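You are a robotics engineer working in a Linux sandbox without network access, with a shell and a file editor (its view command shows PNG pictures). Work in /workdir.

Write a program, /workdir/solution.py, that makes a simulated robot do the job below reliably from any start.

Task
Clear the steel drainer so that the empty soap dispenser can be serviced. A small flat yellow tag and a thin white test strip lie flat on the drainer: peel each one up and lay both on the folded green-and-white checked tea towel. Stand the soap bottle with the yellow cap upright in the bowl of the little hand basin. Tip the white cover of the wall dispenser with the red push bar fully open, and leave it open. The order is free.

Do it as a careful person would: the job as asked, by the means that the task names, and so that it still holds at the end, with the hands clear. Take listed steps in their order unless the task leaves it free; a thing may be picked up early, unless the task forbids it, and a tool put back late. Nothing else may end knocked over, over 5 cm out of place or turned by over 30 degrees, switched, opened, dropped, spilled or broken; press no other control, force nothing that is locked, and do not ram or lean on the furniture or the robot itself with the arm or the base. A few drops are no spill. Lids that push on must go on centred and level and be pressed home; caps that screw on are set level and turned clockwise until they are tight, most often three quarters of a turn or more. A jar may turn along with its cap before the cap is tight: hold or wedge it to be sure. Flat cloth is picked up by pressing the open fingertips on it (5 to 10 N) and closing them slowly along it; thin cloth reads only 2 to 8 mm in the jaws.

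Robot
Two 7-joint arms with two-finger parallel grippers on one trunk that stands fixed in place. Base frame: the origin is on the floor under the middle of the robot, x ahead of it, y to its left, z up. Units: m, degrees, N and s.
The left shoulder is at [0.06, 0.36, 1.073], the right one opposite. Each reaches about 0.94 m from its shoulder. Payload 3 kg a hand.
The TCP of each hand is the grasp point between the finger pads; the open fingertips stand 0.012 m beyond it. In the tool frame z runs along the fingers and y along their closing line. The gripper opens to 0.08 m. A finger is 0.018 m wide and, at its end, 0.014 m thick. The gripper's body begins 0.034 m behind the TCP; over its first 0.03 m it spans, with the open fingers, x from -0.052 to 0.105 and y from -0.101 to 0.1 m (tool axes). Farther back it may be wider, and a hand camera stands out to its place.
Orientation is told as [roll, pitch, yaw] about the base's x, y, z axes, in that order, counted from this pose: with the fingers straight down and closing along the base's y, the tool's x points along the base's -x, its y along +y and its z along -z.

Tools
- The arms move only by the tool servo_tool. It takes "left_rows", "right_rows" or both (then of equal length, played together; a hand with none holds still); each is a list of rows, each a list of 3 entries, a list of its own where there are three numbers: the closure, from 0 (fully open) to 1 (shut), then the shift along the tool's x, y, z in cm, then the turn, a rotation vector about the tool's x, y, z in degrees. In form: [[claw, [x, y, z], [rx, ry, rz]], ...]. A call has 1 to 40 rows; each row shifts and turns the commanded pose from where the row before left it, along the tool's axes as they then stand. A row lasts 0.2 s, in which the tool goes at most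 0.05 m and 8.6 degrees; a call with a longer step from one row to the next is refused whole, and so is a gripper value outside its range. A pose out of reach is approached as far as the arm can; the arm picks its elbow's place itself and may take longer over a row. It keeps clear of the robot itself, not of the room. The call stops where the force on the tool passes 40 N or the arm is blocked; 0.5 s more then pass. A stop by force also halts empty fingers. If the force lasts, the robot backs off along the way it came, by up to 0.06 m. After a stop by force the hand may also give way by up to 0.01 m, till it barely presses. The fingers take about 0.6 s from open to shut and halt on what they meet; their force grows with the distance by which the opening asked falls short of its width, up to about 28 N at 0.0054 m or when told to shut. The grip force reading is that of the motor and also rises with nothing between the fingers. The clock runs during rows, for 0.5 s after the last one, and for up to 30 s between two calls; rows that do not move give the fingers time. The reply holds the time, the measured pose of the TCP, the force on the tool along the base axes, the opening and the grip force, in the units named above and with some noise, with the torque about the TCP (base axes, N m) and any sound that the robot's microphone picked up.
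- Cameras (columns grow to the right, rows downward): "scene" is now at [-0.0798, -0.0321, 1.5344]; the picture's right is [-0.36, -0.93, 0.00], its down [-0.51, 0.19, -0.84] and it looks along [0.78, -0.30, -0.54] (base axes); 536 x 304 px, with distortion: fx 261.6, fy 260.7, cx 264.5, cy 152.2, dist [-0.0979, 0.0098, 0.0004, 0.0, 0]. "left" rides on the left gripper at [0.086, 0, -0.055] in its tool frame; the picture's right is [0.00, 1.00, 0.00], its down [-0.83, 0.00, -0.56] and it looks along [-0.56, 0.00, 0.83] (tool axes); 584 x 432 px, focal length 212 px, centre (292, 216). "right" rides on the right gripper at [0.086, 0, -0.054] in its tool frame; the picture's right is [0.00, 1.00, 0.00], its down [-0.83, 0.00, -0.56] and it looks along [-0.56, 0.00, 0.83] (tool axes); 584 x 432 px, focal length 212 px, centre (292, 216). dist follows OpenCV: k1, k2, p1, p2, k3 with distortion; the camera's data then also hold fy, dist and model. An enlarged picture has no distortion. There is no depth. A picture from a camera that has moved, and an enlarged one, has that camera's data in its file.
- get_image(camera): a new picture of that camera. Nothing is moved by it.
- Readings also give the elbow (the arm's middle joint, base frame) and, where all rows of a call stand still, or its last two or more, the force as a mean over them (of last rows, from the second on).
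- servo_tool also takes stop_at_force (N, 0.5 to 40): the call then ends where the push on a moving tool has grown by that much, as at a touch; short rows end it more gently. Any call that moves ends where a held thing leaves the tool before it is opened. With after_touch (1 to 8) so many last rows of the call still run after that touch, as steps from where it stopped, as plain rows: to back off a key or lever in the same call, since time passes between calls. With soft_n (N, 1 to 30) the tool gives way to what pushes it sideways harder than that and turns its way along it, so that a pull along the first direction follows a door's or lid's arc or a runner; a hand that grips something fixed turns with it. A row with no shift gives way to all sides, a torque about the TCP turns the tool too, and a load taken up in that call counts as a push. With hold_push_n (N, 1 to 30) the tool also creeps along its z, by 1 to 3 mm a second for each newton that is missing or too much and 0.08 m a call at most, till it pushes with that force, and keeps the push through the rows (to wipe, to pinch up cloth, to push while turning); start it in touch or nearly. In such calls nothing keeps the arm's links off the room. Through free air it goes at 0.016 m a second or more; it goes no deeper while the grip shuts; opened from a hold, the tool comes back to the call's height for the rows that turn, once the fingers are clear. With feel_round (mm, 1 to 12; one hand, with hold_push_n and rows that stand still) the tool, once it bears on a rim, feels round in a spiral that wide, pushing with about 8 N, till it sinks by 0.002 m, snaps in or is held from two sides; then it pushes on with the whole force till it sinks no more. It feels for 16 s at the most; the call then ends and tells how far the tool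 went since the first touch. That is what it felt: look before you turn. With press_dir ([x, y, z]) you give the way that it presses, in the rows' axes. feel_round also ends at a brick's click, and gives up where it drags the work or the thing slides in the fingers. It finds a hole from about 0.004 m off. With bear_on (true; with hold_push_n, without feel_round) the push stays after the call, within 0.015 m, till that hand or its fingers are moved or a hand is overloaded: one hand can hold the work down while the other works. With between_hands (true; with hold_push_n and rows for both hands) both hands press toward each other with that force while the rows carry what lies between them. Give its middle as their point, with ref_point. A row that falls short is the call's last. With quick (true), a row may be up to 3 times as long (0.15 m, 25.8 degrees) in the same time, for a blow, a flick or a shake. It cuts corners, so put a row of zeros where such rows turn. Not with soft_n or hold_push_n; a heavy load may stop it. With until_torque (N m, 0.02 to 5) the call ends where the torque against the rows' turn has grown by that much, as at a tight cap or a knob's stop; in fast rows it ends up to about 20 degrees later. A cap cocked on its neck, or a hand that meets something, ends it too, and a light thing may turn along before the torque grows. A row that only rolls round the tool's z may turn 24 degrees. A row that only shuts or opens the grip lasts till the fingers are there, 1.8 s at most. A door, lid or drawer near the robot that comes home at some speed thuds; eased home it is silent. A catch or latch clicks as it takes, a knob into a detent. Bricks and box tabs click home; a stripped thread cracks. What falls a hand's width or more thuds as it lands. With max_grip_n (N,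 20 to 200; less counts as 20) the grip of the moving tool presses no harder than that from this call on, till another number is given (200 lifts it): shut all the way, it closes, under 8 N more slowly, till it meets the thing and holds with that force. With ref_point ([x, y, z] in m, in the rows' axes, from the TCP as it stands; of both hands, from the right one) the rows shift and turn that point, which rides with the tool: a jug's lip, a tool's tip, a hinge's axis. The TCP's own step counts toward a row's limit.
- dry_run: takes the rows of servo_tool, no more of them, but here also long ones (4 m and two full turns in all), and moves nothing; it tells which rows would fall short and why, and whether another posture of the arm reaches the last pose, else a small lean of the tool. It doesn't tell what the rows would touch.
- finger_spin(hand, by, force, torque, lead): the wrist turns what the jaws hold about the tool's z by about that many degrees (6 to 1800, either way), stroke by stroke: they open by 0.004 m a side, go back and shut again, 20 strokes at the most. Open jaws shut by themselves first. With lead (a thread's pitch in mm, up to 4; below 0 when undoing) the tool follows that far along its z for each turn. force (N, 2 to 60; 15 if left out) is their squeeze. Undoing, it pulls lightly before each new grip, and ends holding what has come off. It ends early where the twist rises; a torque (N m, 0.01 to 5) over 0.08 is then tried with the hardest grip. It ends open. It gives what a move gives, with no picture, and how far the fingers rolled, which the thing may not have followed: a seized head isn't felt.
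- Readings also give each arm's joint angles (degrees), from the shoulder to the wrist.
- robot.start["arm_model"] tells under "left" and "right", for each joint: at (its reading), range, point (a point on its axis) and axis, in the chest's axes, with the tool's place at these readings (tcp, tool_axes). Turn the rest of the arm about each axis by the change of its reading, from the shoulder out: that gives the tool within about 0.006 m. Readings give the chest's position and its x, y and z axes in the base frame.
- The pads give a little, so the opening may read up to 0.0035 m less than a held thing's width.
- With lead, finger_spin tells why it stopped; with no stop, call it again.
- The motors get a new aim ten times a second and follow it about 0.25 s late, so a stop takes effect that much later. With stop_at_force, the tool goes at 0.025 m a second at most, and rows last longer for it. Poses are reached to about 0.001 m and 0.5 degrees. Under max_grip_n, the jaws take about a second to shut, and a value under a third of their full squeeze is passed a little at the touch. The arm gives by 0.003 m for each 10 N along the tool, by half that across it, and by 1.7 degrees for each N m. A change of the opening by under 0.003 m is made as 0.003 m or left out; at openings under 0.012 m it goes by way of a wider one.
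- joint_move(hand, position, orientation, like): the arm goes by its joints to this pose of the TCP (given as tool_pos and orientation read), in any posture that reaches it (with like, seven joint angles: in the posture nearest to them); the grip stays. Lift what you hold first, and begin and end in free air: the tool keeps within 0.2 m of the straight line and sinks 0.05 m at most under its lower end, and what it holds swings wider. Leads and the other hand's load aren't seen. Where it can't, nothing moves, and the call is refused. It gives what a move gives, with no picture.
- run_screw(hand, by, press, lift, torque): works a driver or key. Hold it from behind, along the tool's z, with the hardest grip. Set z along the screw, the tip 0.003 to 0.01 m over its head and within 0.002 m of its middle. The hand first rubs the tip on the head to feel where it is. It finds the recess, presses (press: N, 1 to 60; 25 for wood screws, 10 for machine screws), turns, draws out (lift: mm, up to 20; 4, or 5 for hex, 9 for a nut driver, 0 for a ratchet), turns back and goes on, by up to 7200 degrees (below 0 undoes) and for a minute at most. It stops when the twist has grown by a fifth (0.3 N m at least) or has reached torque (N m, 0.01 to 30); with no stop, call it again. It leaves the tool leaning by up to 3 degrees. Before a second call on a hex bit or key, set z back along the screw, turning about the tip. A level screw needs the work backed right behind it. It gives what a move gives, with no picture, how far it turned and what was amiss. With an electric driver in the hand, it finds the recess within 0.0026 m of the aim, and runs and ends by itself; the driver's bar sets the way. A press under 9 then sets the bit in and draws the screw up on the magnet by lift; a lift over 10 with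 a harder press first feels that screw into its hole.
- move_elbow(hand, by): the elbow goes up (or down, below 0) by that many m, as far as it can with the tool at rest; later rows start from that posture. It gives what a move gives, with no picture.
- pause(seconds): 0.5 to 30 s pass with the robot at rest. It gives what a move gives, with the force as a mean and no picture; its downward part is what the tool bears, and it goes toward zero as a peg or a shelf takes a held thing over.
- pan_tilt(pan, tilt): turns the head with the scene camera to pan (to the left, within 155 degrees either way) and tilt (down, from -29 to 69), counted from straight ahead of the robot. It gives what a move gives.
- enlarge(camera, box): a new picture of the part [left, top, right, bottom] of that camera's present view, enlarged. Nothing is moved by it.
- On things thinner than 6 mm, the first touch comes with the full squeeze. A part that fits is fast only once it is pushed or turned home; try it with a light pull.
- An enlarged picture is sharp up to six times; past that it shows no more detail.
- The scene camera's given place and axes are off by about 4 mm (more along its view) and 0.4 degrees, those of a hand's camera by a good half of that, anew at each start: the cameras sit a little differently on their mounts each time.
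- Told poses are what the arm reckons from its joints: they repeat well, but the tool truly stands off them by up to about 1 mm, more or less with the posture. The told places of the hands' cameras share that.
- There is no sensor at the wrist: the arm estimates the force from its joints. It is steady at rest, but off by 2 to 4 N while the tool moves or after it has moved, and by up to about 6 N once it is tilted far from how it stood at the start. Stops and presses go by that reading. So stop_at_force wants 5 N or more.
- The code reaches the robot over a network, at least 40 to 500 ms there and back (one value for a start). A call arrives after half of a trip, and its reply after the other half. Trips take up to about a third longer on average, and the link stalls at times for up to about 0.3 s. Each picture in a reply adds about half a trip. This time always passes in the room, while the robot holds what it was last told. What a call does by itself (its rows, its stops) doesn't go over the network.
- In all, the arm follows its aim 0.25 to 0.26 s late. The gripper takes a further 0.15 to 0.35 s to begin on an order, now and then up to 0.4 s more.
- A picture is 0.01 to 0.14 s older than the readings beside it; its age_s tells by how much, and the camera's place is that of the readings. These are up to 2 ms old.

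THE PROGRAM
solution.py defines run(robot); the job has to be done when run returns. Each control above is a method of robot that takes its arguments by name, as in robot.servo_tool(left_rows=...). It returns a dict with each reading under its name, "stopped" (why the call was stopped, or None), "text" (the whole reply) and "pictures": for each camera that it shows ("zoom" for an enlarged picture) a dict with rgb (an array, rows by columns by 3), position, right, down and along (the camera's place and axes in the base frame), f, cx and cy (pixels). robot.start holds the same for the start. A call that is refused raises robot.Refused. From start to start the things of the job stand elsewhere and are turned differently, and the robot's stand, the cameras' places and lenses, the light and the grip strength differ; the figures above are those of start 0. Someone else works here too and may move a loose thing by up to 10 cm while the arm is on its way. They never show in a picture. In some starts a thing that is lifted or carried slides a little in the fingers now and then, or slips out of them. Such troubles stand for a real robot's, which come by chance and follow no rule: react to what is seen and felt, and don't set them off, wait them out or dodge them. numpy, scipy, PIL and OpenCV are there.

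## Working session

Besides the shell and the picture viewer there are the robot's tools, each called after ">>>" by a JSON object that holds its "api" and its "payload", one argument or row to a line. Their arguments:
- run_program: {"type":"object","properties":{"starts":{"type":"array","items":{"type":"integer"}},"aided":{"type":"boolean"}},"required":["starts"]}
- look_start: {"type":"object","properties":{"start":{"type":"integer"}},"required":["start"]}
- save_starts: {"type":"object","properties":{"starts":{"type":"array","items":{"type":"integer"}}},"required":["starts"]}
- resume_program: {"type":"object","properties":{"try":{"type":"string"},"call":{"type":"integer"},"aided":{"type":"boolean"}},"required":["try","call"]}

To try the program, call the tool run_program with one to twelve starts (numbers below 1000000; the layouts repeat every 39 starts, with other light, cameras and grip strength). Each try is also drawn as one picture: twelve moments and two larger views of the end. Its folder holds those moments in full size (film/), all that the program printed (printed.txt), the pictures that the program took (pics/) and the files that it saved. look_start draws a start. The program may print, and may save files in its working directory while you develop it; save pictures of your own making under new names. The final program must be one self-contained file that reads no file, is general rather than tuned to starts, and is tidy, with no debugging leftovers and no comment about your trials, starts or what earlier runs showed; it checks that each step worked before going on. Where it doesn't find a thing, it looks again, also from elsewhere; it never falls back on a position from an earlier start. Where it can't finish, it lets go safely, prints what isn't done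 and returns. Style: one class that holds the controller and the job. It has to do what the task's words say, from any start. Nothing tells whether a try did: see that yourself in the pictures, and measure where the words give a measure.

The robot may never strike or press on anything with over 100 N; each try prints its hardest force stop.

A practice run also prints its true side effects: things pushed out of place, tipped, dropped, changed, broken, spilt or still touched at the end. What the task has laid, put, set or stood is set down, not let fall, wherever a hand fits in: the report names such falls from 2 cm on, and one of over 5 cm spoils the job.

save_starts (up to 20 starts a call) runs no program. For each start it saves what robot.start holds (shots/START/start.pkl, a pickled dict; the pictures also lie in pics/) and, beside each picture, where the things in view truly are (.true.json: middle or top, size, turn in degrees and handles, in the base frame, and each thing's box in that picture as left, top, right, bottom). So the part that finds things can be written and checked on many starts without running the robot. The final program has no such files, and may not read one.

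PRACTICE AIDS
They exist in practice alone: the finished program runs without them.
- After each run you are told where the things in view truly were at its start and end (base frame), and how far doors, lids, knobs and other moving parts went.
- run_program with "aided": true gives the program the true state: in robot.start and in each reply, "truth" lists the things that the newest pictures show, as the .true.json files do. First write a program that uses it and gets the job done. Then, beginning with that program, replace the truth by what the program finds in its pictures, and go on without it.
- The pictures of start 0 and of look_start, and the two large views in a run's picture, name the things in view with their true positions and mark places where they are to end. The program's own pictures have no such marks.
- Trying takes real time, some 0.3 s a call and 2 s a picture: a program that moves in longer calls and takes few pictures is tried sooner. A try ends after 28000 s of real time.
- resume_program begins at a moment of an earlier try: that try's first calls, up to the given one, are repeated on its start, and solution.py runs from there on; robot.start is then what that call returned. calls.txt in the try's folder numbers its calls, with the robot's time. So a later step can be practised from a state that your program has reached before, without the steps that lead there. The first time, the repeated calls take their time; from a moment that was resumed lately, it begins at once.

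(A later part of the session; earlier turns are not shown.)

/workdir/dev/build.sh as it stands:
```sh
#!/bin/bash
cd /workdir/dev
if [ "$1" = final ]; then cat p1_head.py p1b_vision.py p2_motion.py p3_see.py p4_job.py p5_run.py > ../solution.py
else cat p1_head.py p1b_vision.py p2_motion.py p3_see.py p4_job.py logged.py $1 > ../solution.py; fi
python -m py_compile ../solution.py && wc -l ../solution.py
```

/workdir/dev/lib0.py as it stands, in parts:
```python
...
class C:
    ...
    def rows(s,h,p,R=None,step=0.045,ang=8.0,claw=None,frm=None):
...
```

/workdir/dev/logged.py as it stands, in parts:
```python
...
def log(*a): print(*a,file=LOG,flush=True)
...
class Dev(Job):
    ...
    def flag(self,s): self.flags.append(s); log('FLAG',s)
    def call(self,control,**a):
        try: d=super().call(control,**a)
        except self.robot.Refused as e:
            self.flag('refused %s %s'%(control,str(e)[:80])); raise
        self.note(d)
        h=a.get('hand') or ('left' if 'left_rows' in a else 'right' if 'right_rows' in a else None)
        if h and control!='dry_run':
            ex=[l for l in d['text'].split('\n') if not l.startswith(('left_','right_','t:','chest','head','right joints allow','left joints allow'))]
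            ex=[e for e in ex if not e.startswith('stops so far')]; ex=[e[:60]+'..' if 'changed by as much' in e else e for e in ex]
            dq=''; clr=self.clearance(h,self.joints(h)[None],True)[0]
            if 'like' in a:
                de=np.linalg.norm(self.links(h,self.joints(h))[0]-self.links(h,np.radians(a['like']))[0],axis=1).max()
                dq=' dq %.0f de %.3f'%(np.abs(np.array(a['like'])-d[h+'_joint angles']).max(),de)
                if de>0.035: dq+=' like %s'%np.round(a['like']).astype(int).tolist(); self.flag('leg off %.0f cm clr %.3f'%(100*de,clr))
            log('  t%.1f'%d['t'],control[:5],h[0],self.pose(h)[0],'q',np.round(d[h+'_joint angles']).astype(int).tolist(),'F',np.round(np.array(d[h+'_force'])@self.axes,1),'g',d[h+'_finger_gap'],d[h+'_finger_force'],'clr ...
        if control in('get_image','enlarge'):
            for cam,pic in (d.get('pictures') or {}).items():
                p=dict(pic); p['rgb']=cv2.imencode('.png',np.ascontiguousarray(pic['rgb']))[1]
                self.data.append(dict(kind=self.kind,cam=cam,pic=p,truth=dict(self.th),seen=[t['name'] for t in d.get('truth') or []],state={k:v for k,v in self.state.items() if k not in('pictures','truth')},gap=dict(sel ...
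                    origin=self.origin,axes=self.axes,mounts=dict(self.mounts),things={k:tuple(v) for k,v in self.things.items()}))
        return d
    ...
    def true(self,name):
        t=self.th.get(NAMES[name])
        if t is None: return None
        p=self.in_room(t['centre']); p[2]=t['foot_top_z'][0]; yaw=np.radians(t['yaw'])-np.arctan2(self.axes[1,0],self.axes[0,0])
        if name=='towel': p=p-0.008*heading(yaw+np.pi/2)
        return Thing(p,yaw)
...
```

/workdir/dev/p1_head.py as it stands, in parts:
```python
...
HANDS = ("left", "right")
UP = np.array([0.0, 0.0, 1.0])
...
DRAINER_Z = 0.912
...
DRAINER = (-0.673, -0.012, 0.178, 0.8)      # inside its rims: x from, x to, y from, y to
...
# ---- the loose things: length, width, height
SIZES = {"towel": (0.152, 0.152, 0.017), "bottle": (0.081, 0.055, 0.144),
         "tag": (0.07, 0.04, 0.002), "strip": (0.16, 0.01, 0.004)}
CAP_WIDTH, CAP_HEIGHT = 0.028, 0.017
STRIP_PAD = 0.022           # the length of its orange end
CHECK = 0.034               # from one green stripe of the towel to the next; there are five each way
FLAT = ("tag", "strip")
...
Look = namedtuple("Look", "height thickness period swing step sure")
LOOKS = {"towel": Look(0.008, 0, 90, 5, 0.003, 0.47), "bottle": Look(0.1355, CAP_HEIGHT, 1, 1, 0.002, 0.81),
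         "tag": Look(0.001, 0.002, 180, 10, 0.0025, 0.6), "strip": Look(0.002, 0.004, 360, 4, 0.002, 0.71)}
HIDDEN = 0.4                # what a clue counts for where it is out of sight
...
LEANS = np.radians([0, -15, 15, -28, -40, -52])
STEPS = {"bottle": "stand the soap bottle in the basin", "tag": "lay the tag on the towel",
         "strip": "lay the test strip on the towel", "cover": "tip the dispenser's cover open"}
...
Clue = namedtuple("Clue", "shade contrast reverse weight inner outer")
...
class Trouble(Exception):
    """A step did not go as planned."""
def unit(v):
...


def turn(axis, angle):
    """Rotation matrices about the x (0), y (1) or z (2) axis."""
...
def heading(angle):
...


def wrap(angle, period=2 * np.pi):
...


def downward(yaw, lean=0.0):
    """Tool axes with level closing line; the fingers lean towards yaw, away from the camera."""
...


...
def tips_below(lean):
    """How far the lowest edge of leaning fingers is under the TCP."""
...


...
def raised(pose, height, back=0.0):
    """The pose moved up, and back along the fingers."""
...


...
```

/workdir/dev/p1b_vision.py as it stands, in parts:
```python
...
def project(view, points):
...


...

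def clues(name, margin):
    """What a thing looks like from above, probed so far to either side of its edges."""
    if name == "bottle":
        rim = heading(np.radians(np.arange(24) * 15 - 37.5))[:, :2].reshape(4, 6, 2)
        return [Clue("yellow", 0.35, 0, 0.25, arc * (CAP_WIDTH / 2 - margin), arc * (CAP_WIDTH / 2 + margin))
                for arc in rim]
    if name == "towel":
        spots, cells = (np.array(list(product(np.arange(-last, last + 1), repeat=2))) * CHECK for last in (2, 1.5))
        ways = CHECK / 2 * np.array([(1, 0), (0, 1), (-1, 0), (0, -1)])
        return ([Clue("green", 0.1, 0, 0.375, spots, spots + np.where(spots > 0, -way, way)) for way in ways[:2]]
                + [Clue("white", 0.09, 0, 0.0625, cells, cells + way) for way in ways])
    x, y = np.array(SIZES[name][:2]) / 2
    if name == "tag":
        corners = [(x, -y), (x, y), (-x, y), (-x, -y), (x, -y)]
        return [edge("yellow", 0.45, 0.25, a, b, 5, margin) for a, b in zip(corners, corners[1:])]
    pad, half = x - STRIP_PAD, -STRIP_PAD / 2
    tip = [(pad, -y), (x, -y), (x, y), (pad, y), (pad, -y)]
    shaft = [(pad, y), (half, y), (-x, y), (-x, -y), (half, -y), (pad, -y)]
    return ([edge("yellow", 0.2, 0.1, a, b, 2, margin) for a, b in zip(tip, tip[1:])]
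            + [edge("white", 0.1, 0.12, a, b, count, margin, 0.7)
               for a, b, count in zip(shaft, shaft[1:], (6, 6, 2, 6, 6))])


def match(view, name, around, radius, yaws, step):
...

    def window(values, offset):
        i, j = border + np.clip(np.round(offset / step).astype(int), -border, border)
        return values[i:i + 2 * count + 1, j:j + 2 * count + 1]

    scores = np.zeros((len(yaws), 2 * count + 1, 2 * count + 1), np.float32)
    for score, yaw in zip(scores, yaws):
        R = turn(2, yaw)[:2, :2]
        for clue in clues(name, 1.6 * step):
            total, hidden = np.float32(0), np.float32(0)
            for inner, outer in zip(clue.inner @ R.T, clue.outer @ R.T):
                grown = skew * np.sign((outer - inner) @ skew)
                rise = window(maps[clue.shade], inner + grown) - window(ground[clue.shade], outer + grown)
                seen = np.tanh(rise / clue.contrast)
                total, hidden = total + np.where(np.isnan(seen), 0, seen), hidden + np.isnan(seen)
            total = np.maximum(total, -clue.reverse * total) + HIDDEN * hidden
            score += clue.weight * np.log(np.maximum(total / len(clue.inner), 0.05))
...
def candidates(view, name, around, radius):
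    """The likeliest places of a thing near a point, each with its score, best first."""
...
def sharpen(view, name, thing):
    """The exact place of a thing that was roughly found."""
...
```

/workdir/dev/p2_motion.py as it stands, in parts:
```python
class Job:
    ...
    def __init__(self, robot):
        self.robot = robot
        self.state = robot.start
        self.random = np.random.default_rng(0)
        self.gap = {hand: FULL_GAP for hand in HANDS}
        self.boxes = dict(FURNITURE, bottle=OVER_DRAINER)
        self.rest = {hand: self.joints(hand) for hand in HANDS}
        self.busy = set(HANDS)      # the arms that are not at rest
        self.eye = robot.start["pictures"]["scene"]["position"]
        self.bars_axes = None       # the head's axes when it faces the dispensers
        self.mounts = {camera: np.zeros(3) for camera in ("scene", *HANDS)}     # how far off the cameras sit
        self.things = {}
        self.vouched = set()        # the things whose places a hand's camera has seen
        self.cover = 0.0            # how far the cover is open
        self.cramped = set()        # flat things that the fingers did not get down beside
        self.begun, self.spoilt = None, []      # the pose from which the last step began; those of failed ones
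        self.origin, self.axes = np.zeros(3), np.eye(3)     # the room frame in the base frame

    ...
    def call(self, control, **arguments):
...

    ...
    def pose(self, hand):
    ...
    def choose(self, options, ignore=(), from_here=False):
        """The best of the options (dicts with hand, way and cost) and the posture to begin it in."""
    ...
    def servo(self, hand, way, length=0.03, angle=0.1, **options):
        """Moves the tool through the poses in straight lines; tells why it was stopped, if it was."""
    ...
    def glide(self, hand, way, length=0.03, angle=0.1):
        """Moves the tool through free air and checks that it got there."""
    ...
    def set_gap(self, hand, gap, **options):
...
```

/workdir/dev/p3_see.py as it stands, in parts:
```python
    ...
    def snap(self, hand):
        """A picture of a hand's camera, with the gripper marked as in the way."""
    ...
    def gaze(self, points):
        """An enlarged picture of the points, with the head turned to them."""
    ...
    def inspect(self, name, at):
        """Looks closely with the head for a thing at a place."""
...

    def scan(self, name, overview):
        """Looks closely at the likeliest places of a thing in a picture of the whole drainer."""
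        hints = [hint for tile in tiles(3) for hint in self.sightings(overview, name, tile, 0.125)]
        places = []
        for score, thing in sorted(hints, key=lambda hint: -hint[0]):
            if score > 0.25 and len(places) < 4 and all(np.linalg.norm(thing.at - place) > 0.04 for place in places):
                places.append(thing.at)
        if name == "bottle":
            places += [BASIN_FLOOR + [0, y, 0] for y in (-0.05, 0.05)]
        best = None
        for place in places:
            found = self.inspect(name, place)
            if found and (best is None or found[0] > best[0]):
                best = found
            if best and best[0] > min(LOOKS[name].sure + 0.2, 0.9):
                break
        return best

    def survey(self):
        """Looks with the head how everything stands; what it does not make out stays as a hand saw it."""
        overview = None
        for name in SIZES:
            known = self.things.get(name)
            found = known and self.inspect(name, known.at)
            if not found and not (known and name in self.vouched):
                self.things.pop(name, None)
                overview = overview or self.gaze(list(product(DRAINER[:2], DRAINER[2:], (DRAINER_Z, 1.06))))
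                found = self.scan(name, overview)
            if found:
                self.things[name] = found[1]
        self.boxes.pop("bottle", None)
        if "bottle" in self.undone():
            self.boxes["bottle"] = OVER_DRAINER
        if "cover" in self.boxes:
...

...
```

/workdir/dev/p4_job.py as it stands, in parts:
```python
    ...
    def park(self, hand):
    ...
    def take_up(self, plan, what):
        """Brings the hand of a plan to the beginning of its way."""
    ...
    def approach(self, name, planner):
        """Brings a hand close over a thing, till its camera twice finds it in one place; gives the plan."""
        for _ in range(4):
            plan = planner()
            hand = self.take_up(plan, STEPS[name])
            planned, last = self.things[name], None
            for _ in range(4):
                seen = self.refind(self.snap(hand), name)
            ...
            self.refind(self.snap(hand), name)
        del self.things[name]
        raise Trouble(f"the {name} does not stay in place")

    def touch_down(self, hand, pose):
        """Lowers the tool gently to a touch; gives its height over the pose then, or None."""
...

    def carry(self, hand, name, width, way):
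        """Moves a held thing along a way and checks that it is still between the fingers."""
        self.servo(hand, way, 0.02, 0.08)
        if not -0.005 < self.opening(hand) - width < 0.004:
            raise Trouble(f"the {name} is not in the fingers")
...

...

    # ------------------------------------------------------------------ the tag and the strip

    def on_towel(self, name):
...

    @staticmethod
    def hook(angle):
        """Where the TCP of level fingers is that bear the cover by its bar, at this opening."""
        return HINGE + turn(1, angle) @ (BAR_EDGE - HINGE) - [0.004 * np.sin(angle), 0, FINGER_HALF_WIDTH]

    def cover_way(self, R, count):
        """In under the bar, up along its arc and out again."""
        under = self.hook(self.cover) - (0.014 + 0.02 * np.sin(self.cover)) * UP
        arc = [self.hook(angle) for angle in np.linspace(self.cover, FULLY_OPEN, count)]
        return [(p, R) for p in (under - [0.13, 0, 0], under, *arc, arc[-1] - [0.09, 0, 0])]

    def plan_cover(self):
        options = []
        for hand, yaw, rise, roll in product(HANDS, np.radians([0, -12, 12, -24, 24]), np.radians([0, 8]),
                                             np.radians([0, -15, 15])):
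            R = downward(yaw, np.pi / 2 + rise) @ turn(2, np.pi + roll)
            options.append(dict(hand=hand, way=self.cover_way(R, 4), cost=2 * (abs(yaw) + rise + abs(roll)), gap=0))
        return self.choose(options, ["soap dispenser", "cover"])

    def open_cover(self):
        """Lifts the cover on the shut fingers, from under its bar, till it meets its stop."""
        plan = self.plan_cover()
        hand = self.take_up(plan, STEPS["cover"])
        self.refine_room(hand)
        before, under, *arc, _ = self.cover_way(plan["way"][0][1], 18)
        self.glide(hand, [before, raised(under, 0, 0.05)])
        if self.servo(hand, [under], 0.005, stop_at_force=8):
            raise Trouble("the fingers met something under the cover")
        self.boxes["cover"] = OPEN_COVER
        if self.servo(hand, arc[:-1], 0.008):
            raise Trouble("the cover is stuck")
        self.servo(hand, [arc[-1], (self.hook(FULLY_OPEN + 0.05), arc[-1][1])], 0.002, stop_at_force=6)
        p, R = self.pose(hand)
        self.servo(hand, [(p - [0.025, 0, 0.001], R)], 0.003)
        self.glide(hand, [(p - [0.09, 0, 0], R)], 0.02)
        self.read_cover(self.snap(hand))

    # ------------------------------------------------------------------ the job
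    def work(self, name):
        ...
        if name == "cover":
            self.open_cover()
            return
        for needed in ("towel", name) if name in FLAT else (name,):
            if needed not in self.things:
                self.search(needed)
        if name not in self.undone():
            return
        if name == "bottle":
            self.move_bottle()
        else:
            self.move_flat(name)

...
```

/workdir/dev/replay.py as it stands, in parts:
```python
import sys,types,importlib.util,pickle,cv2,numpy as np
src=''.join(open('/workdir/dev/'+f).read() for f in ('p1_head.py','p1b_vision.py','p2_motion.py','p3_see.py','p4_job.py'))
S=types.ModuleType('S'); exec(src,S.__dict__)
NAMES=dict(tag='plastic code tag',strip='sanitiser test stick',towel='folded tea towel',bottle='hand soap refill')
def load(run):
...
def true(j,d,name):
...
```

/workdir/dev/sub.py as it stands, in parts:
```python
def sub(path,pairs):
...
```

>>> {"api": "resume_program", "payload": {
  "try": "039_start2037",
  "call": 39,
  "aided": true
}}

```text
start 2037: the program ran to its end; ended at 66 s after 3 calls; force stops 0; side effects: none; picture: runs/042_start2037/film.png
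truly, at the start (base frame, m): plastic code tag middle [0.533, 0.31, 0.913], turned 153.0 degrees; folded tea towel middle [0.629, 0.779, 0.92], turned -139.0 degrees; sanitiser test stick middle [0.397, 0.373, 0.914], turned 116.0 degrees; hand soap refill middle [0.534, 0.578, 0.984], turned 22.0 degrees; hand soap dispenser cover middle [0.879, 0.092, 1.306], turned to 0.0 degrees (shut 0.0, open 85.0); upper linen drawer middle [0.623, -0.59, 1.074], slid to 0.0 (shut 0.0, open 0.336); hand sanitiser push bar middle [0.841, -0.086, 1.18], slid to -0.0 (shut 0.0, open 0.012); hand sanitiser dispenser cover middle [0.879, -0.086, 1.306], turned to 0.0 degrees (shut 0.0, open 85.0)
truly, at the end (base frame, m): plastic code tag middle [0.533, 0.31, 0.913], turned 153.0 degrees; folded tea towel middle [0.629, 0.779, 0.92], turned -139.0 degrees; sanitiser test stick middle [0.397, 0.373, 0.914], turned 116.0 degrees; hand soap refill middle [0.58, 0.479, 0.984], turned 25.0 degrees; hand soap dispenser cover middle [0.879, 0.092, 1.306], turned to 0.0 degrees (shut 0.0, open 85.0); upper linen drawer middle [0.623, -0.59, 1.074], slid to 0.0 (shut 0.0, open 0.336)
truly, parts that move: hand soap dispenser cover turns from 0 (shut) to 85 (open) degrees: 0 at the start, 0 to 0 on the way, 0 at the end; upper linen drawer slides from 0 (shut) to 336 (open) mm: 0 at the start, 0 to 0 on the way, 0 at the end; hand sanitiser push bar slides from 0 (shut) to 12 (open) mm: -0 at the start, -0 to -0 on the way, -0 at the end; hand sanitiser dispenser cover turns from 0 (shut) to 85 (open) degrees: 0 at the start, 0 to 0 on the way, 0 at the end
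60.2 [0.5376, 0.5819, 1.087] [-0.2, -15.2, 39.4] 0.0261
stopped in row 13 (left hand): the held thing left the tool; the commanded pose is now the measured one 63.5 [0.5923, 0.4647, 1.0878] 0.0
[{'name': 'hand soap refill', 'centre': [0.58, 0.479, 0.984], 'size': [0.081, 0.055, 0.144], 'yaw': 25.0, 'tilt': 0, 'foot_top_z': [0.912, 1.056]}]
```

```bash
cd /workdir; python - <<'E'
s=open('dev/carry_test.tpl').read()
s=s.replace("""    r=robot.servo_tool(left_rows=[[1.0,(100*STEP*d@R).tolist(),[0,0,0]]]*n)""","""    rows=[]
    for i in range(n):
        w=np.array([0,0,-np.radians(90*STEP)])
        rows.append([1.0,(100*STEP*d@R).tolist(),np.degrees(w@R).tolist()]); R=Rotation.from_rotvec(w).as_matrix()@R
    r=robot.servo_tool(left_rows=rows)""").replace('-65','-67.3')
open('dev/carry_test.tpl','w').write(s)
E
sed 's/@STEP@/0.02/' dev/carry_test.tpl > solution.py
```

```text
(no output)
```

>>> {"api": "resume_program", "payload": {
  "try": "039_start2037",
  "call": 39,
  "aided": true
}}

```text
start 2037: the program ran to its end; ended at 65 s after 3 calls; force stops 0; side effects: soap unit refill tipped; soap unit refill was dropped, not set down; picture: runs/043_start2037/film.png
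truly, at the start (base frame, m): plastic code tag middle [0.533, 0.31, 0.913], turned 153.0 degrees; folded tea towel middle [0.629, 0.779, 0.92], turned -139.0 degrees; sanitiser test stick middle [0.397, 0.373, 0.914], turned 116.0 degrees; hand soap refill middle [0.534, 0.578, 0.984], turned 22.0 degrees; hand soap dispenser cover middle [0.879, 0.092, 1.306], turned to 0.0 degrees (shut 0.0, open 85.0); upper linen drawer middle [0.623, -0.59, 1.074], slid to 0.0 (shut 0.0, open 0.336); hand sanitiser push bar middle [0.841, -0.086, 1.18], slid to -0.0 (shut 0.0, open 0.012); hand sanitiser dispenser cover middle [0.879, -0.086, 1.306], turned to 0.0 degrees (shut 0.0, open 85.0)
truly, at the end (base frame, m): plastic code tag middle [0.533, 0.31, 0.913], turned 153.0 degrees; folded tea towel middle [0.629, 0.779, 0.92], turned -139.0 degrees; sanitiser test stick middle [0.397, 0.373, 0.914], turned 116.0 degrees; hand soap refill middle [0.602, 0.379, 0.938], turned 15.0 degrees; hand soap dispenser cover middle [0.879, 0.092, 1.306], turned to 0.0 degrees (shut 0.0, open 85.0); upper linen drawer middle [0.623, -0.59, 1.074], slid to 0.0 (shut 0.0, open 0.336); hand soap push bar middle [0.841, 0.092, 1.18], slid to -0.0 (shut 0.0, open 0.012)
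truly, parts that move: hand soap dispenser cover turns from 0 (shut) to 85 (open) degrees: 0 at the start, 0 to 0 on the way, 0 at the end; upper linen drawer slides from 0 (shut) to 336 (open) mm: 0 at the start, 0 to 0 on the way, 0 at the end; hand sanitiser push bar slides from 0 (shut) to 12 (open) mm: -0 at the start, -0 to -0 on the way, -0 at the end; hand sanitiser dispenser cover turns from 0 (shut) to 85 (open) degrees: 0 at the start, 0 to 0 on the way, 0 at the end; hand soap push bar slides from 0 (shut) to 12 (open) mm: -0 at the start, -0 to -0 on the way, -0 at the end
60.2 [0.5376, 0.5819, 1.087] [-0.2, -15.2, 39.4] 0.0261
stopped in row 8 (left hand): the held thing left the tool; the commanded pose is now the measured one 62.5 [0.5941, 0.4464, 1.0882] 0.0
[{'name': 'hand soap refill', 'centre': [0.602, 0.379, 0.938], 'size': [0.081, 0.055, 0.144], 'yaw': 15.0, 'tilt': 91, 'foot_top_z': [0.91, 0.967]}]
```

```bash
cd /workdir; sed 's/@STEP@/0.01/' dev/carry_test.tpl > solution.py
```

```text
(no output)
```

>>> {"api": "resume_program", "payload": {
  "try": "039_start2037",
  "call": 39,
  "aided": true
}}

```text
start 2037: the program ran to its end; ended at 66 s after 3 calls; force stops 0; side effects: none; picture: runs/044_start2037/film.png
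truly, at the start (base frame, m): plastic code tag middle [0.533, 0.31, 0.913], turned 153.0 degrees; folded tea towel middle [0.629, 0.779, 0.92], turned -139.0 degrees; sanitiser test stick middle [0.397, 0.373, 0.914], turned 116.0 degrees; hand soap refill middle [0.534, 0.578, 0.984], turned 22.0 degrees; hand soap dispenser cover middle [0.879, 0.092, 1.306], turned to 0.0 degrees (shut 0.0, open 85.0); upper linen drawer middle [0.623, -0.59, 1.074], slid to 0.0 (shut 0.0, open 0.336); hand sanitiser push bar middle [0.841, -0.086, 1.18], slid to -0.0 (shut 0.0, open 0.012); hand sanitiser dispenser cover middle [0.879, -0.086, 1.306], turned to 0.0 degrees (shut 0.0, open 85.0)
truly, at the end (base frame, m): plastic code tag middle [0.533, 0.31, 0.913], turned 153.0 degrees; folded tea towel middle [0.629, 0.779, 0.92], turned -139.0 degrees; sanitiser test stick middle [0.397, 0.373, 0.914], turned 116.0 degrees; hand soap refill middle [0.583, 0.47, 0.984], turned 13.0 degrees; hand soap dispenser cover middle [0.879, 0.092, 1.306], turned to 0.0 degrees (shut 0.0, open 85.0); upper linen drawer middle [0.623, -0.59, 1.074], slid to 0.0 (shut 0.0, open 0.336)
truly, parts that move: hand soap dispenser cover turns from 0 (shut) to 85 (open) degrees: 0 at the start, 0 to 0 on the way, 0 at the end; upper linen drawer slides from 0 (shut) to 336 (open) mm: 0 at the start, 0 to 0 on the way, 0 at the end; hand sanitiser push bar slides from 0 (shut) to 12 (open) mm: -0 at the start, -0 to -0 on the way, -0 at the end; hand sanitiser dispenser cover turns from 0 (shut) to 85 (open) degrees: 0 at the start, 0 to 0 on the way, 0 at the end
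60.2 [0.5376, 0.5819, 1.087] [-0.2, -15.2, 39.4] 0.0261
stopped in row 13 (left hand): the held thing left the tool; the commanded pose is now the measured one 63.4 [0.5846, 0.4674, 1.0875] 0.0
[{'name': 'hand soap refill', 'centre': [0.583, 0.47, 0.984], 'size': [0.081, 0.055, 0.144], 'yaw': 13.0, 'tilt': 0, 'foot_top_z': [0.912, 1.056]}]
```

```bash
cd /workdir; cp dev/final_v2.txt solution.py; cat > dev/shape.py <<'E'
import sys,json; sys.path.insert(0,'/workdir')
from solution import *
def view(n):
    j=json.load(open(f'/workdir/runs/039_start2037/pics/{n}.json')); rgb=cv2.imread(f'/workdir/runs/039_start2037/pics/{n}.png')[...,::-1]
    return dict(j,rgb=rgb,position=np.array(j['position']),axes=np.array([j[a] for a in('right','down','along')]).T)
def ring(x,y,z,r):
    a=np.radians(np.arange(0,360,22.5)+11.25); h=heading(a)
    return h*r+np.sign(h)*[x/2-r,y/2-r,0]+[0,0,z]
BODY=np.vstack([ring(0.074,0.049,0,0.01),ring(0.078,0.052,0.004,0.01),ring(0.081,0.055,0.098,0.01),ring(0.026,0.026,0.124,0.013)])
CAP=np.vstack([ring(.028,.028,z,.014) for z in (0.127,0.144)])
ims=[]
for n,lying in (('064_zoom',1),('094_left',1),('129_left',1),('043_left',0)):
    v=view(n)
    if lying:
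        R=turn(2,np.radians(16))@turn(0,np.radians(91)); c=np.array([0.602,0.387,0.938])
    else: R=turn(2,np.radians(22)); c=np.array([0.534,0.578,0.984])
    P=[project(v,c+(m-[0,0,0.072])@R.T) for m in (BODY,CAP)]
    allp=np.vstack(P); mid=(allp.min(0)+allp.max(0))/2; s=500/(np.ptp(allp,axis=0).max()*1.3)
    M=np.array([[s,0,250-s*mid[0]],[0,s,250-s*mid[1]]]); im=cv2.warpAffine(np.ascontiguousarray(v['rgb'][...,::-1]),M,(500,500),flags=cv2.INTER_CUBIC)
    for p in P: cv2.polylines(im,[cv2.convexHull((p*s+M[:,2]).astype(np.int32))],True,(255,0,0),1)
    ims.append(im)
cv2.imwrite('/workdir/view/shape.png',np.vstack([np.hstack(ims[:2]),np.hstack(ims[2:])]))
E
python dev/shape.py
```

```text
(no output)
```

View /workdir/view/shape.png

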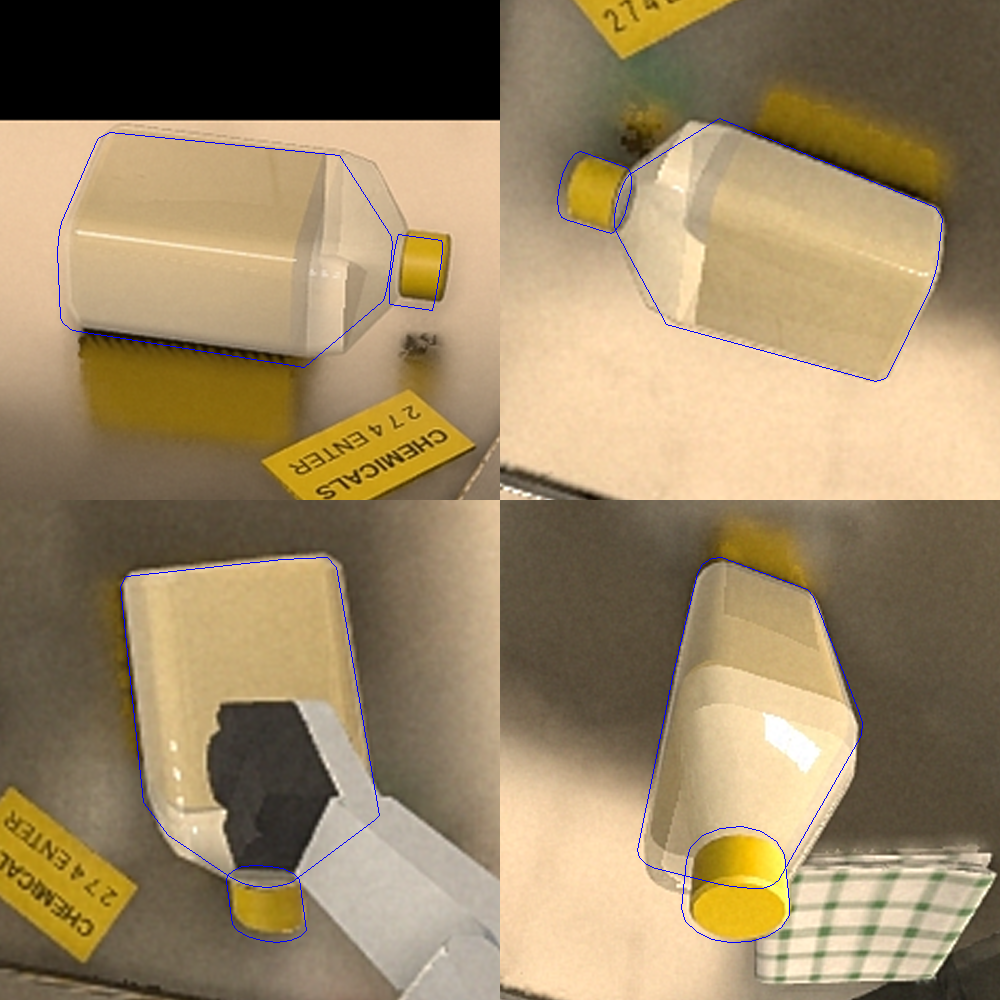

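```bash
cd /workdir/dev; mkdir -p v2; cp p*.py logged.py v2/; python - <<'E'
from sub import sub
sub('p1_head.py',[
("""SIZES = {"towel": (0.152, 0.152, 0.017), "bottle": (0.081, 0.055, 0.144),
         "tag": (0.07, 0.04, 0.002), "strip": (0.16, 0.01, 0.004)}
CAP_WIDTH, CAP_HEIGHT = 0.028, 0.017
""","""FALLEN = "fallen bottle"
SIZES = {"towel": (0.152, 0.152, 0.017), "bottle": (0.081, 0.055, 0.144), FALLEN: (0.144, 0.081, 0.055),
         "tag": (0.07, 0.04, 0.002), "strip": (0.16, 0.01, 0.004)}
CAP_WIDTH, CAP_HEIGHT = 0.028, 0.017
# the bottle's cross sections: how far from its middle, width, thickness, radius of the corners
BODY = ((-0.072, 0.077, 0.051, 0.01), (0.035, 0.081, 0.055, 0.01), (0.056, 0.028, 0.028, 0.014))
CAP = ((0.057, 0.027, 0.027, 0.0135), (0.072, 0.027, 0.027, 0.0135))
"""),
("""         "tag": Look(0.001,""","""         FALLEN: Look(0.0265, 0, 360, 6, 0.0025, 0.6),
         "tag": Look(0.001,"""),
])
sub('p1b_vision.py',[
('''def clues(name, margin):
    """What a thing looks like from above, probed so far to either side of its edges."""
''','''def silhouette(sections, eye, count, margin):
    """Points inside and outside a lying solid's outline, as the eye sees it at the level of its axis."""
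    ways = heading(np.radians(np.arange(15, 360, 30)))[:, :2]
    solid = np.array([(x, *(radius * way + np.sign(way) * (np.array(size) / 2 - radius)))
                      for x, *size, radius in sections for way in ways])
    flat = eye[:2] + (solid - eye)[:, :2] * eye[2] / (eye[2] - solid[:, 2:])
    hull = cv2.convexHull(np.float32(flat))[:, 0]
    hull = np.vstack([hull, hull[:1]])
    along = np.append(0, np.cumsum(np.linalg.norm(np.diff(hull, axis=0), axis=1)))
    marks = np.array([np.interp(np.linspace(0, along[-1], count + 1), along, side) for side in hull.T]).T
    points, out = (marks[1:] + marks[:-1]) / 2, margin * unit(np.diff(marks, axis=0))[:, ::-1] * [1, -1]
    return points - out, points + out


def clues(name, margin, eye):
    """What a thing looks like from above, probed so far to either side of its edges."""
    if name == FALLEN:
        cap, body = silhouette(CAP, eye, 12, margin), silhouette(BODY, eye, 48, margin)
        return [Clue("yellow", 0.35, 0, 0.4, *cap),
                *[Clue("white", 0.1, 1, 0.1, *part) for part in zip(*(np.split(side, 6) for side in body))]]
'''),
("""        for clue in clues(name, 1.6 * step):""","""        for clue in clues(name, 1.6 * step, -sight @ turn(2, yaw)):"""),
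])
sub('p2_motion.py',[
("""        self.cover = 0.0 ""","""        self.missed = None          # the thing that a hand's camera last looked for in vain
        self.cover = 0.0 """)])
sub('p3_see.py',[
("""            del self.things[name]
            raise Trouble(f"the hand does not see""","""            self.missed = name
            del self.things[name]
            raise Trouble(f"the hand does not see"""),
("""    def scan(self, name, overview):
""","""    def overview(self):
        return self.gaze(list(product(DRAINER[:2], DRAINER[2:], (DRAINER_Z, 1.06))))

    def scan(self, name, overview):
"""),
("""        overview = None
        for name in SIZES:
""","""        overview = None
        self.things.pop(FALLEN, None)
        for name in ("towel", "bottle", *FLAT):
"""),
("overview or self.gaze(list(product(DRAINER[:2], DRAINER[2:], (DRAINER_Z, 1.06))))","overview or self.overview()"),
])
sub('p4_job.py',[
("hand = self.take_up(plan, STEPS[name])\n            planned","hand = self.take_up(plan, f\"take the {name}\")\n            planned"),
("""    def carry(self, hand, name, width, way):
        \"\"\"Moves a held thing along a way and checks that it is still between the fingers.\"\"\"
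        self.servo(hand, way, 0.02, 0.08)
""","""    def carry(self, hand, name, width, way):
        \"\"\"Moves a held thing along a way, the top-heavy bottle slowly, and checks that it is still held.\"\"\"
        self.servo(hand, way, *((0.02, 0.08) if name in FLAT else (0.008, 0.04)))
"""),
("""    # ------------------------------------------------------------------ the tag and the strip
""",'''    @staticmethod
    def tipping(grasp, fallen, count):
        """The poses in which a hand raises the fallen bottle over its bottom edge, till it hangs upright."""
        pivot = fallen.at - SIZES[FALLEN][0] / 2 * heading(fallen.yaw)
        shares = np.linspace(0, 1, count + 1)[1:]
        turns = turn(2, fallen.yaw) @ turn(1, -np.pi / 2 * shares) @ turn(2, -fallen.yaw)
        return [(pivot + R @ (grasp[0] - pivot) + 0.008 * share ** 2 * UP, R @ grasp[1])
                for share, R in zip(shares, turns)]

    def plan_fallen(self):
        fallen, options = self.things[FALLEN], []
        for hand, flip, slant in product(HANDS, (False, True), np.radians([45, 55, 35, 25, 15, 5])):
            along = SIZES[FALLEN][0] / 2 - CAP_HEIGHT + tips_below(np.pi / 2 - slant)
            grasp = (fallen.at + along * heading(fallen.yaw) + LOOKS[FALLEN].height * UP,
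                     downward(fallen.yaw, -slant) @ turn(2, np.pi * flip))
            arc = self.tipping(grasp, fallen, 3)
            way = [raised(grasp, 0.15), grasp, *arc, raised(arc[-1], 0.04, 0.03)]
            options.append(dict(hand=hand, way=way, cost=abs(slant - np.pi / 4) + flip, gap=0.06))
        return self.choose(options, ["bottle"])

    def right_bottle(self):
        """Takes the fallen bottle by its cap and stands it up again."""
        plan = self.approach(FALLEN, self.plan_fallen)
        hand, grasp, fallen = plan["hand"], plan["way"][0], self.things[FALLEN]
        if self.servo(hand, [grasp], 0.005, stop_at_force=8):
            raise Trouble("the fingers met something over the fallen bottle")
        self.set_gap(hand, 0)
        self.carry(hand, "bottle", CAP_WIDTH, [self.pose(hand)])
        arc = self.tipping(grasp, fallen, 15)
        self.carry(hand, "bottle", CAP_WIDTH, arc)
        if self.touch_down(hand, raised(arc[-1], -0.008)) is None:
            raise Trouble("the bottle did not meet the drainer")
        self.set_gap(hand, 0.06)
        self.glide(hand, [raised(arc[-1], 0.04, 0.03)], 0.01)

    # ------------------------------------------------------------------ the tag and the strip
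'''),
("""            self.open_cover()
            return
""","""            self.open_cover()
            return
        missed, self.missed = self.missed, None
        if name == "bottle" and missed != FALLEN and (missed == name or name not in self.things):
            found = self.scan(FALLEN, self.overview())
            if found:
                self.things.pop(name, None)
                self.things[FALLEN] = found[1]
                self.right_bottle()
                return
"""),
])
sub('logged.py',[
("bottle='hand soap refill')","bottle='hand soap refill'); NAMES[FALLEN]='hand soap refill'"),
("""        if name=='towel': p=""","""        if name==FALLEN:
            if t['tilt']<60: return None
            a=getattr(self,'pushed',0.0); yaw=a+wrap(yaw+np.pi/2-a,np.pi); p[2]=DRAINER_Z
        if name=='towel': p="""),
("things={k:tuple(v) for k,v in self.things.items()}))","things={k:tuple(v) for k,v in self.things.items()},pushed=getattr(self,'pushed',0.0)))"),
])
E
./build.sh final; cat replay.py | head -60; cat data.py
```

```text
1414 ../solution.py
import sys,types,importlib.util,pickle,cv2,numpy as np
src=''.join(open('/workdir/dev/'+f).read() for f in ('p1_head.py','p1b_vision.py','p2_motion.py','p3_see.py','p4_job.py'))
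S=types.ModuleType('S'); exec(src,S.__dict__)
NAMES=dict(tag='plastic code tag',strip='sanitiser test stick',towel='folded tea towel',bottle='hand soap refill')
def load(run):
    D=pickle.load(open('/workdir/runs/'+run+'/data.pkl','rb'))
    for d in D: d['pic']=dict(d['pic'],rgb=cv2.imdecode(d['pic']['rgb'],1))
    return D
def job(d):
    j=S.Job.__new__(S.Job); j.state=d['state']; j.origin=d['origin']; j.axes=d['axes']; j.mounts=d['mounts']; j.gap=d['gap']
    j.things={k:S.Thing(*v) for k,v in d['things'].items()}; j.vouched=set()
    if d['cam'] in S.HANDS:
        j.call=lambda *a,**k:dict(pictures={d['cam']:d['pic']}); v=j.snap(d['cam'])
    else: v=j.view(d['pic'],'scene',d['carrier'])
    return j,v
def true(j,d,name):
    t=d['truth'].get(NAMES[name])
    if t is None: return None
    return S.Thing(j.in_room(t['centre']),np.radians(t['yaw'])-np.arctan2(j.axes[1,0],j.axes[0,0]))
import pickle,glob,cv2,numpy as np,sys
from truth import *
NAMES=dict(tag='plastic code tag',strip='sanitiser test stick',towel='folded tea towel',bottle='hand soap refill')
def records(run):
    s=int(run.split('start')[-1]); R,o=room(truth(s%39))
    D=pickle.load(open(run+'/data.pkl','rb'))
    c=[d['truth'].get('hand soap dispenser cover') for d in D]; c=[x for x in c if x]
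    if c: R,o=room({'hand soap dispenser cover':c[0]})
    ry=np.arctan2(R[1,0],R[0,0])
    for i,d in enumerate(D):
        p=dict(d['pic']); p['rgb']=cv2.imdecode(p['rgb'],1)
        d['pic']=p; d['R'],d['o']=R,o; d['id']=f"{run.split('/')[-1]}#{i}"; d['s']=s
        ax=np.array([p[a] for a in ('right','down','along')]).T
        d['view']=dict(p,position=(np.array(p['position'])-o)@R,axes=R.T@ax,hand=d['cam'] if d['cam'] in('left','right') else None)
        d['T']={}
        for k,n in NAMES.items():
            t=d['truth'].get(n)
            if t:
                q=(np.array(t['centre'])-o)@R; q[2]=t['foot_top_z'][0]; d['T'][k]=(q,np.radians(t['yaw'])-ry,n in d['seen'],t)
        yield d
def sheet(ims,labels,path,cols,scale=1.0):
    H=int(max(i.shape[0] for i in ims)*scale); W=int(max(i.shape[1] for i in ims)*scale)
    out=np.zeros((H*((len(ims)+cols-1)//cols),W*cols,3),np.uint8)
    for k,(im,l) in enumerate(zip(ims,labels)):
        if im.ndim==2: im=np.repeat(im[...,None],3,2)
        im=cv2.resize(np.clip(np.nan_to_num(im),0,255).astype(np.uint8)[:,:,::-1],None,fx=scale,fy=scale,interpolation=cv2.INTER_AREA)[:H,:W]
        y,x=H*(k//cols),W*(k%cols); out[y:y+im.shape[0],x:x+im.shape[1]]=im
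        cv2.putText(out,l,(x+3,y+12),0,0.4,(0,255,255),1)
    cv2.imwrite(path,out)
if __name__=='__main__':
    D=list(records(sys.argv[1]))
    print([(d['kind'],d['pic']['rgb'].shape[:2],round(d['pic']['f'])) for d in D])
    sheet([d['pic']['rgb'] for d in D],[d['id'][-3:]+d['kind'] for d in D],'/workdir/view/d.png',6,0.5)
```

```bash
cd /workdir/dev; cat > t_fall0.py <<'E'
import sys,json,time; sys.path.insert(0,'/workdir')
from solution import *
def view(n):
    j=json.load(open(f'/workdir/runs/039_start2037/pics/{n}.json')); rgb=cv2.imread(f'/workdir/runs/039_start2037/pics/{n}.png')[...,::-1].copy()
    return dict(j,rgb=rgb,position=np.array(j['position']),axes=np.array([j[a] for a in('right','down','along')]).T,free=np.ones(rgb.shape[:2],np.uint8))
for n in ('062_zoom','064_zoom','084_left','094_left','129_left'):
    v=view(n); t=time.time()
    c=candidates(v,FALLEN,np.array([0.59,0.40,0.912]),0.125); th=sharpen(v,FALLEN,c[0][1])
    print(n,[round(float(s),2) for s,_ in c[:4]],(1000*(th.at-[0.602,0.387,0.912])).round(),round(np.degrees(wrap(th.yaw))+74),'%.1fs'%(time.time()-t))
E
python t_fall0.py
cat > exp.py <<'E'

def topple(self, sign):
    t = self.true("bottle"); self.things["bottle"] = t
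    d = heading(t.yaw + np.pi / 2); d = d * np.sign(d @ (np.array([-0.25, 0.13, t.at[2]]) - t.at)) * sign
    end = t.at + 0.18 * d
    if not (DRAINER[0] < end[0] < DRAINER[1] and DRAINER[2] - 0.01 < end[1] < DRAINER[3]): return False
    self.pushed = np.arctan2(d[1], d[0]); options = []
    for hand, yaw, lean in product(HANDS, np.radians(range(0, 360, 30)), LEANS[:4]):
        R = downward(yaw, lean); p = t.at + 0.143 * UP
        options.append(dict(hand=hand, way=[(p - 0.04 * d + 0.07 * UP, R), (p - 0.04 * d, R), (p + 0.05 * d, R), (p + 0.05 * d + 0.07 * UP, R)], gap=0, cost=abs(lean)))
    plan = self.choose(options, ["bottle"])
    if not plan: return False
    hand = self.take_up(plan, "topple"); self.snap(hand)
    if np.linalg.norm(self.true("bottle").at - t.at) > 0.005:
        self.park(hand); return topple(self, sign)
    self.servo(hand, plan["way"][1:], 0.01); self.call("pause", seconds=1); self.park(hand)
    self.things.pop("bottle", None); self.vouched.discard("bottle")
    return True

for k in ("tag", "strip", "cover"): del STEPS[k]
TRIES = 14
FLAT_ = FLAT
_work = Dev.work
def work(self, name):
    todo = self.__dict__.setdefault("todo", [1, -1])
    t = self.th.get(NAMES["bottle"])
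    while todo and t and t["tilt"] < 10:
        if topple(self, todo.pop(0)):
            self.flag("toppled"); return
    _work(self, name)
Dev.work = work
_right = Dev.right_bottle
def right(self):
    self.kind = "fallen"; _right(self); self.snap(next(iter(self.busy))); self.flag("righted tilt %s" % self.th[NAMES["bottle"]]["tilt"])
Dev.right_bottle = right
def survey(self):
    self.kind = "survey"; self.things.pop(FALLEN, None)
    known = self.things.get("bottle"); found = known and self.inspect("bottle", known.at)
    if not found and not (known and "bottle" in self.vouched):
        self.things.pop("bottle", None); found = self.scan("bottle", self.overview())
    if found: self.things["bottle"] = found[1]
    log("SURVEY", self.things)
Dev.survey = survey
E
./build.sh exp.py
```

```text
062_zoom [0.67, 0.56, 0.53, 0.53] [ 4. -3.  0.] 6 0.3s
064_zoom [0.66, 0.54, 0.53, 0.52] [ 1. -1.  0.] 0 0.3s
084_left [0.62, 0.58, 0.53, 0.53] [0. 2. 0.] 0 0.3s
094_left [0.85, 0.55, 0.53, 0.53] [-2.  1.  0.] -3 0.3s
129_left [0.85, 0.56, 0.51, 0.51] [1. 3. 0.] 0 0.3s
1546 ../solution.py
```

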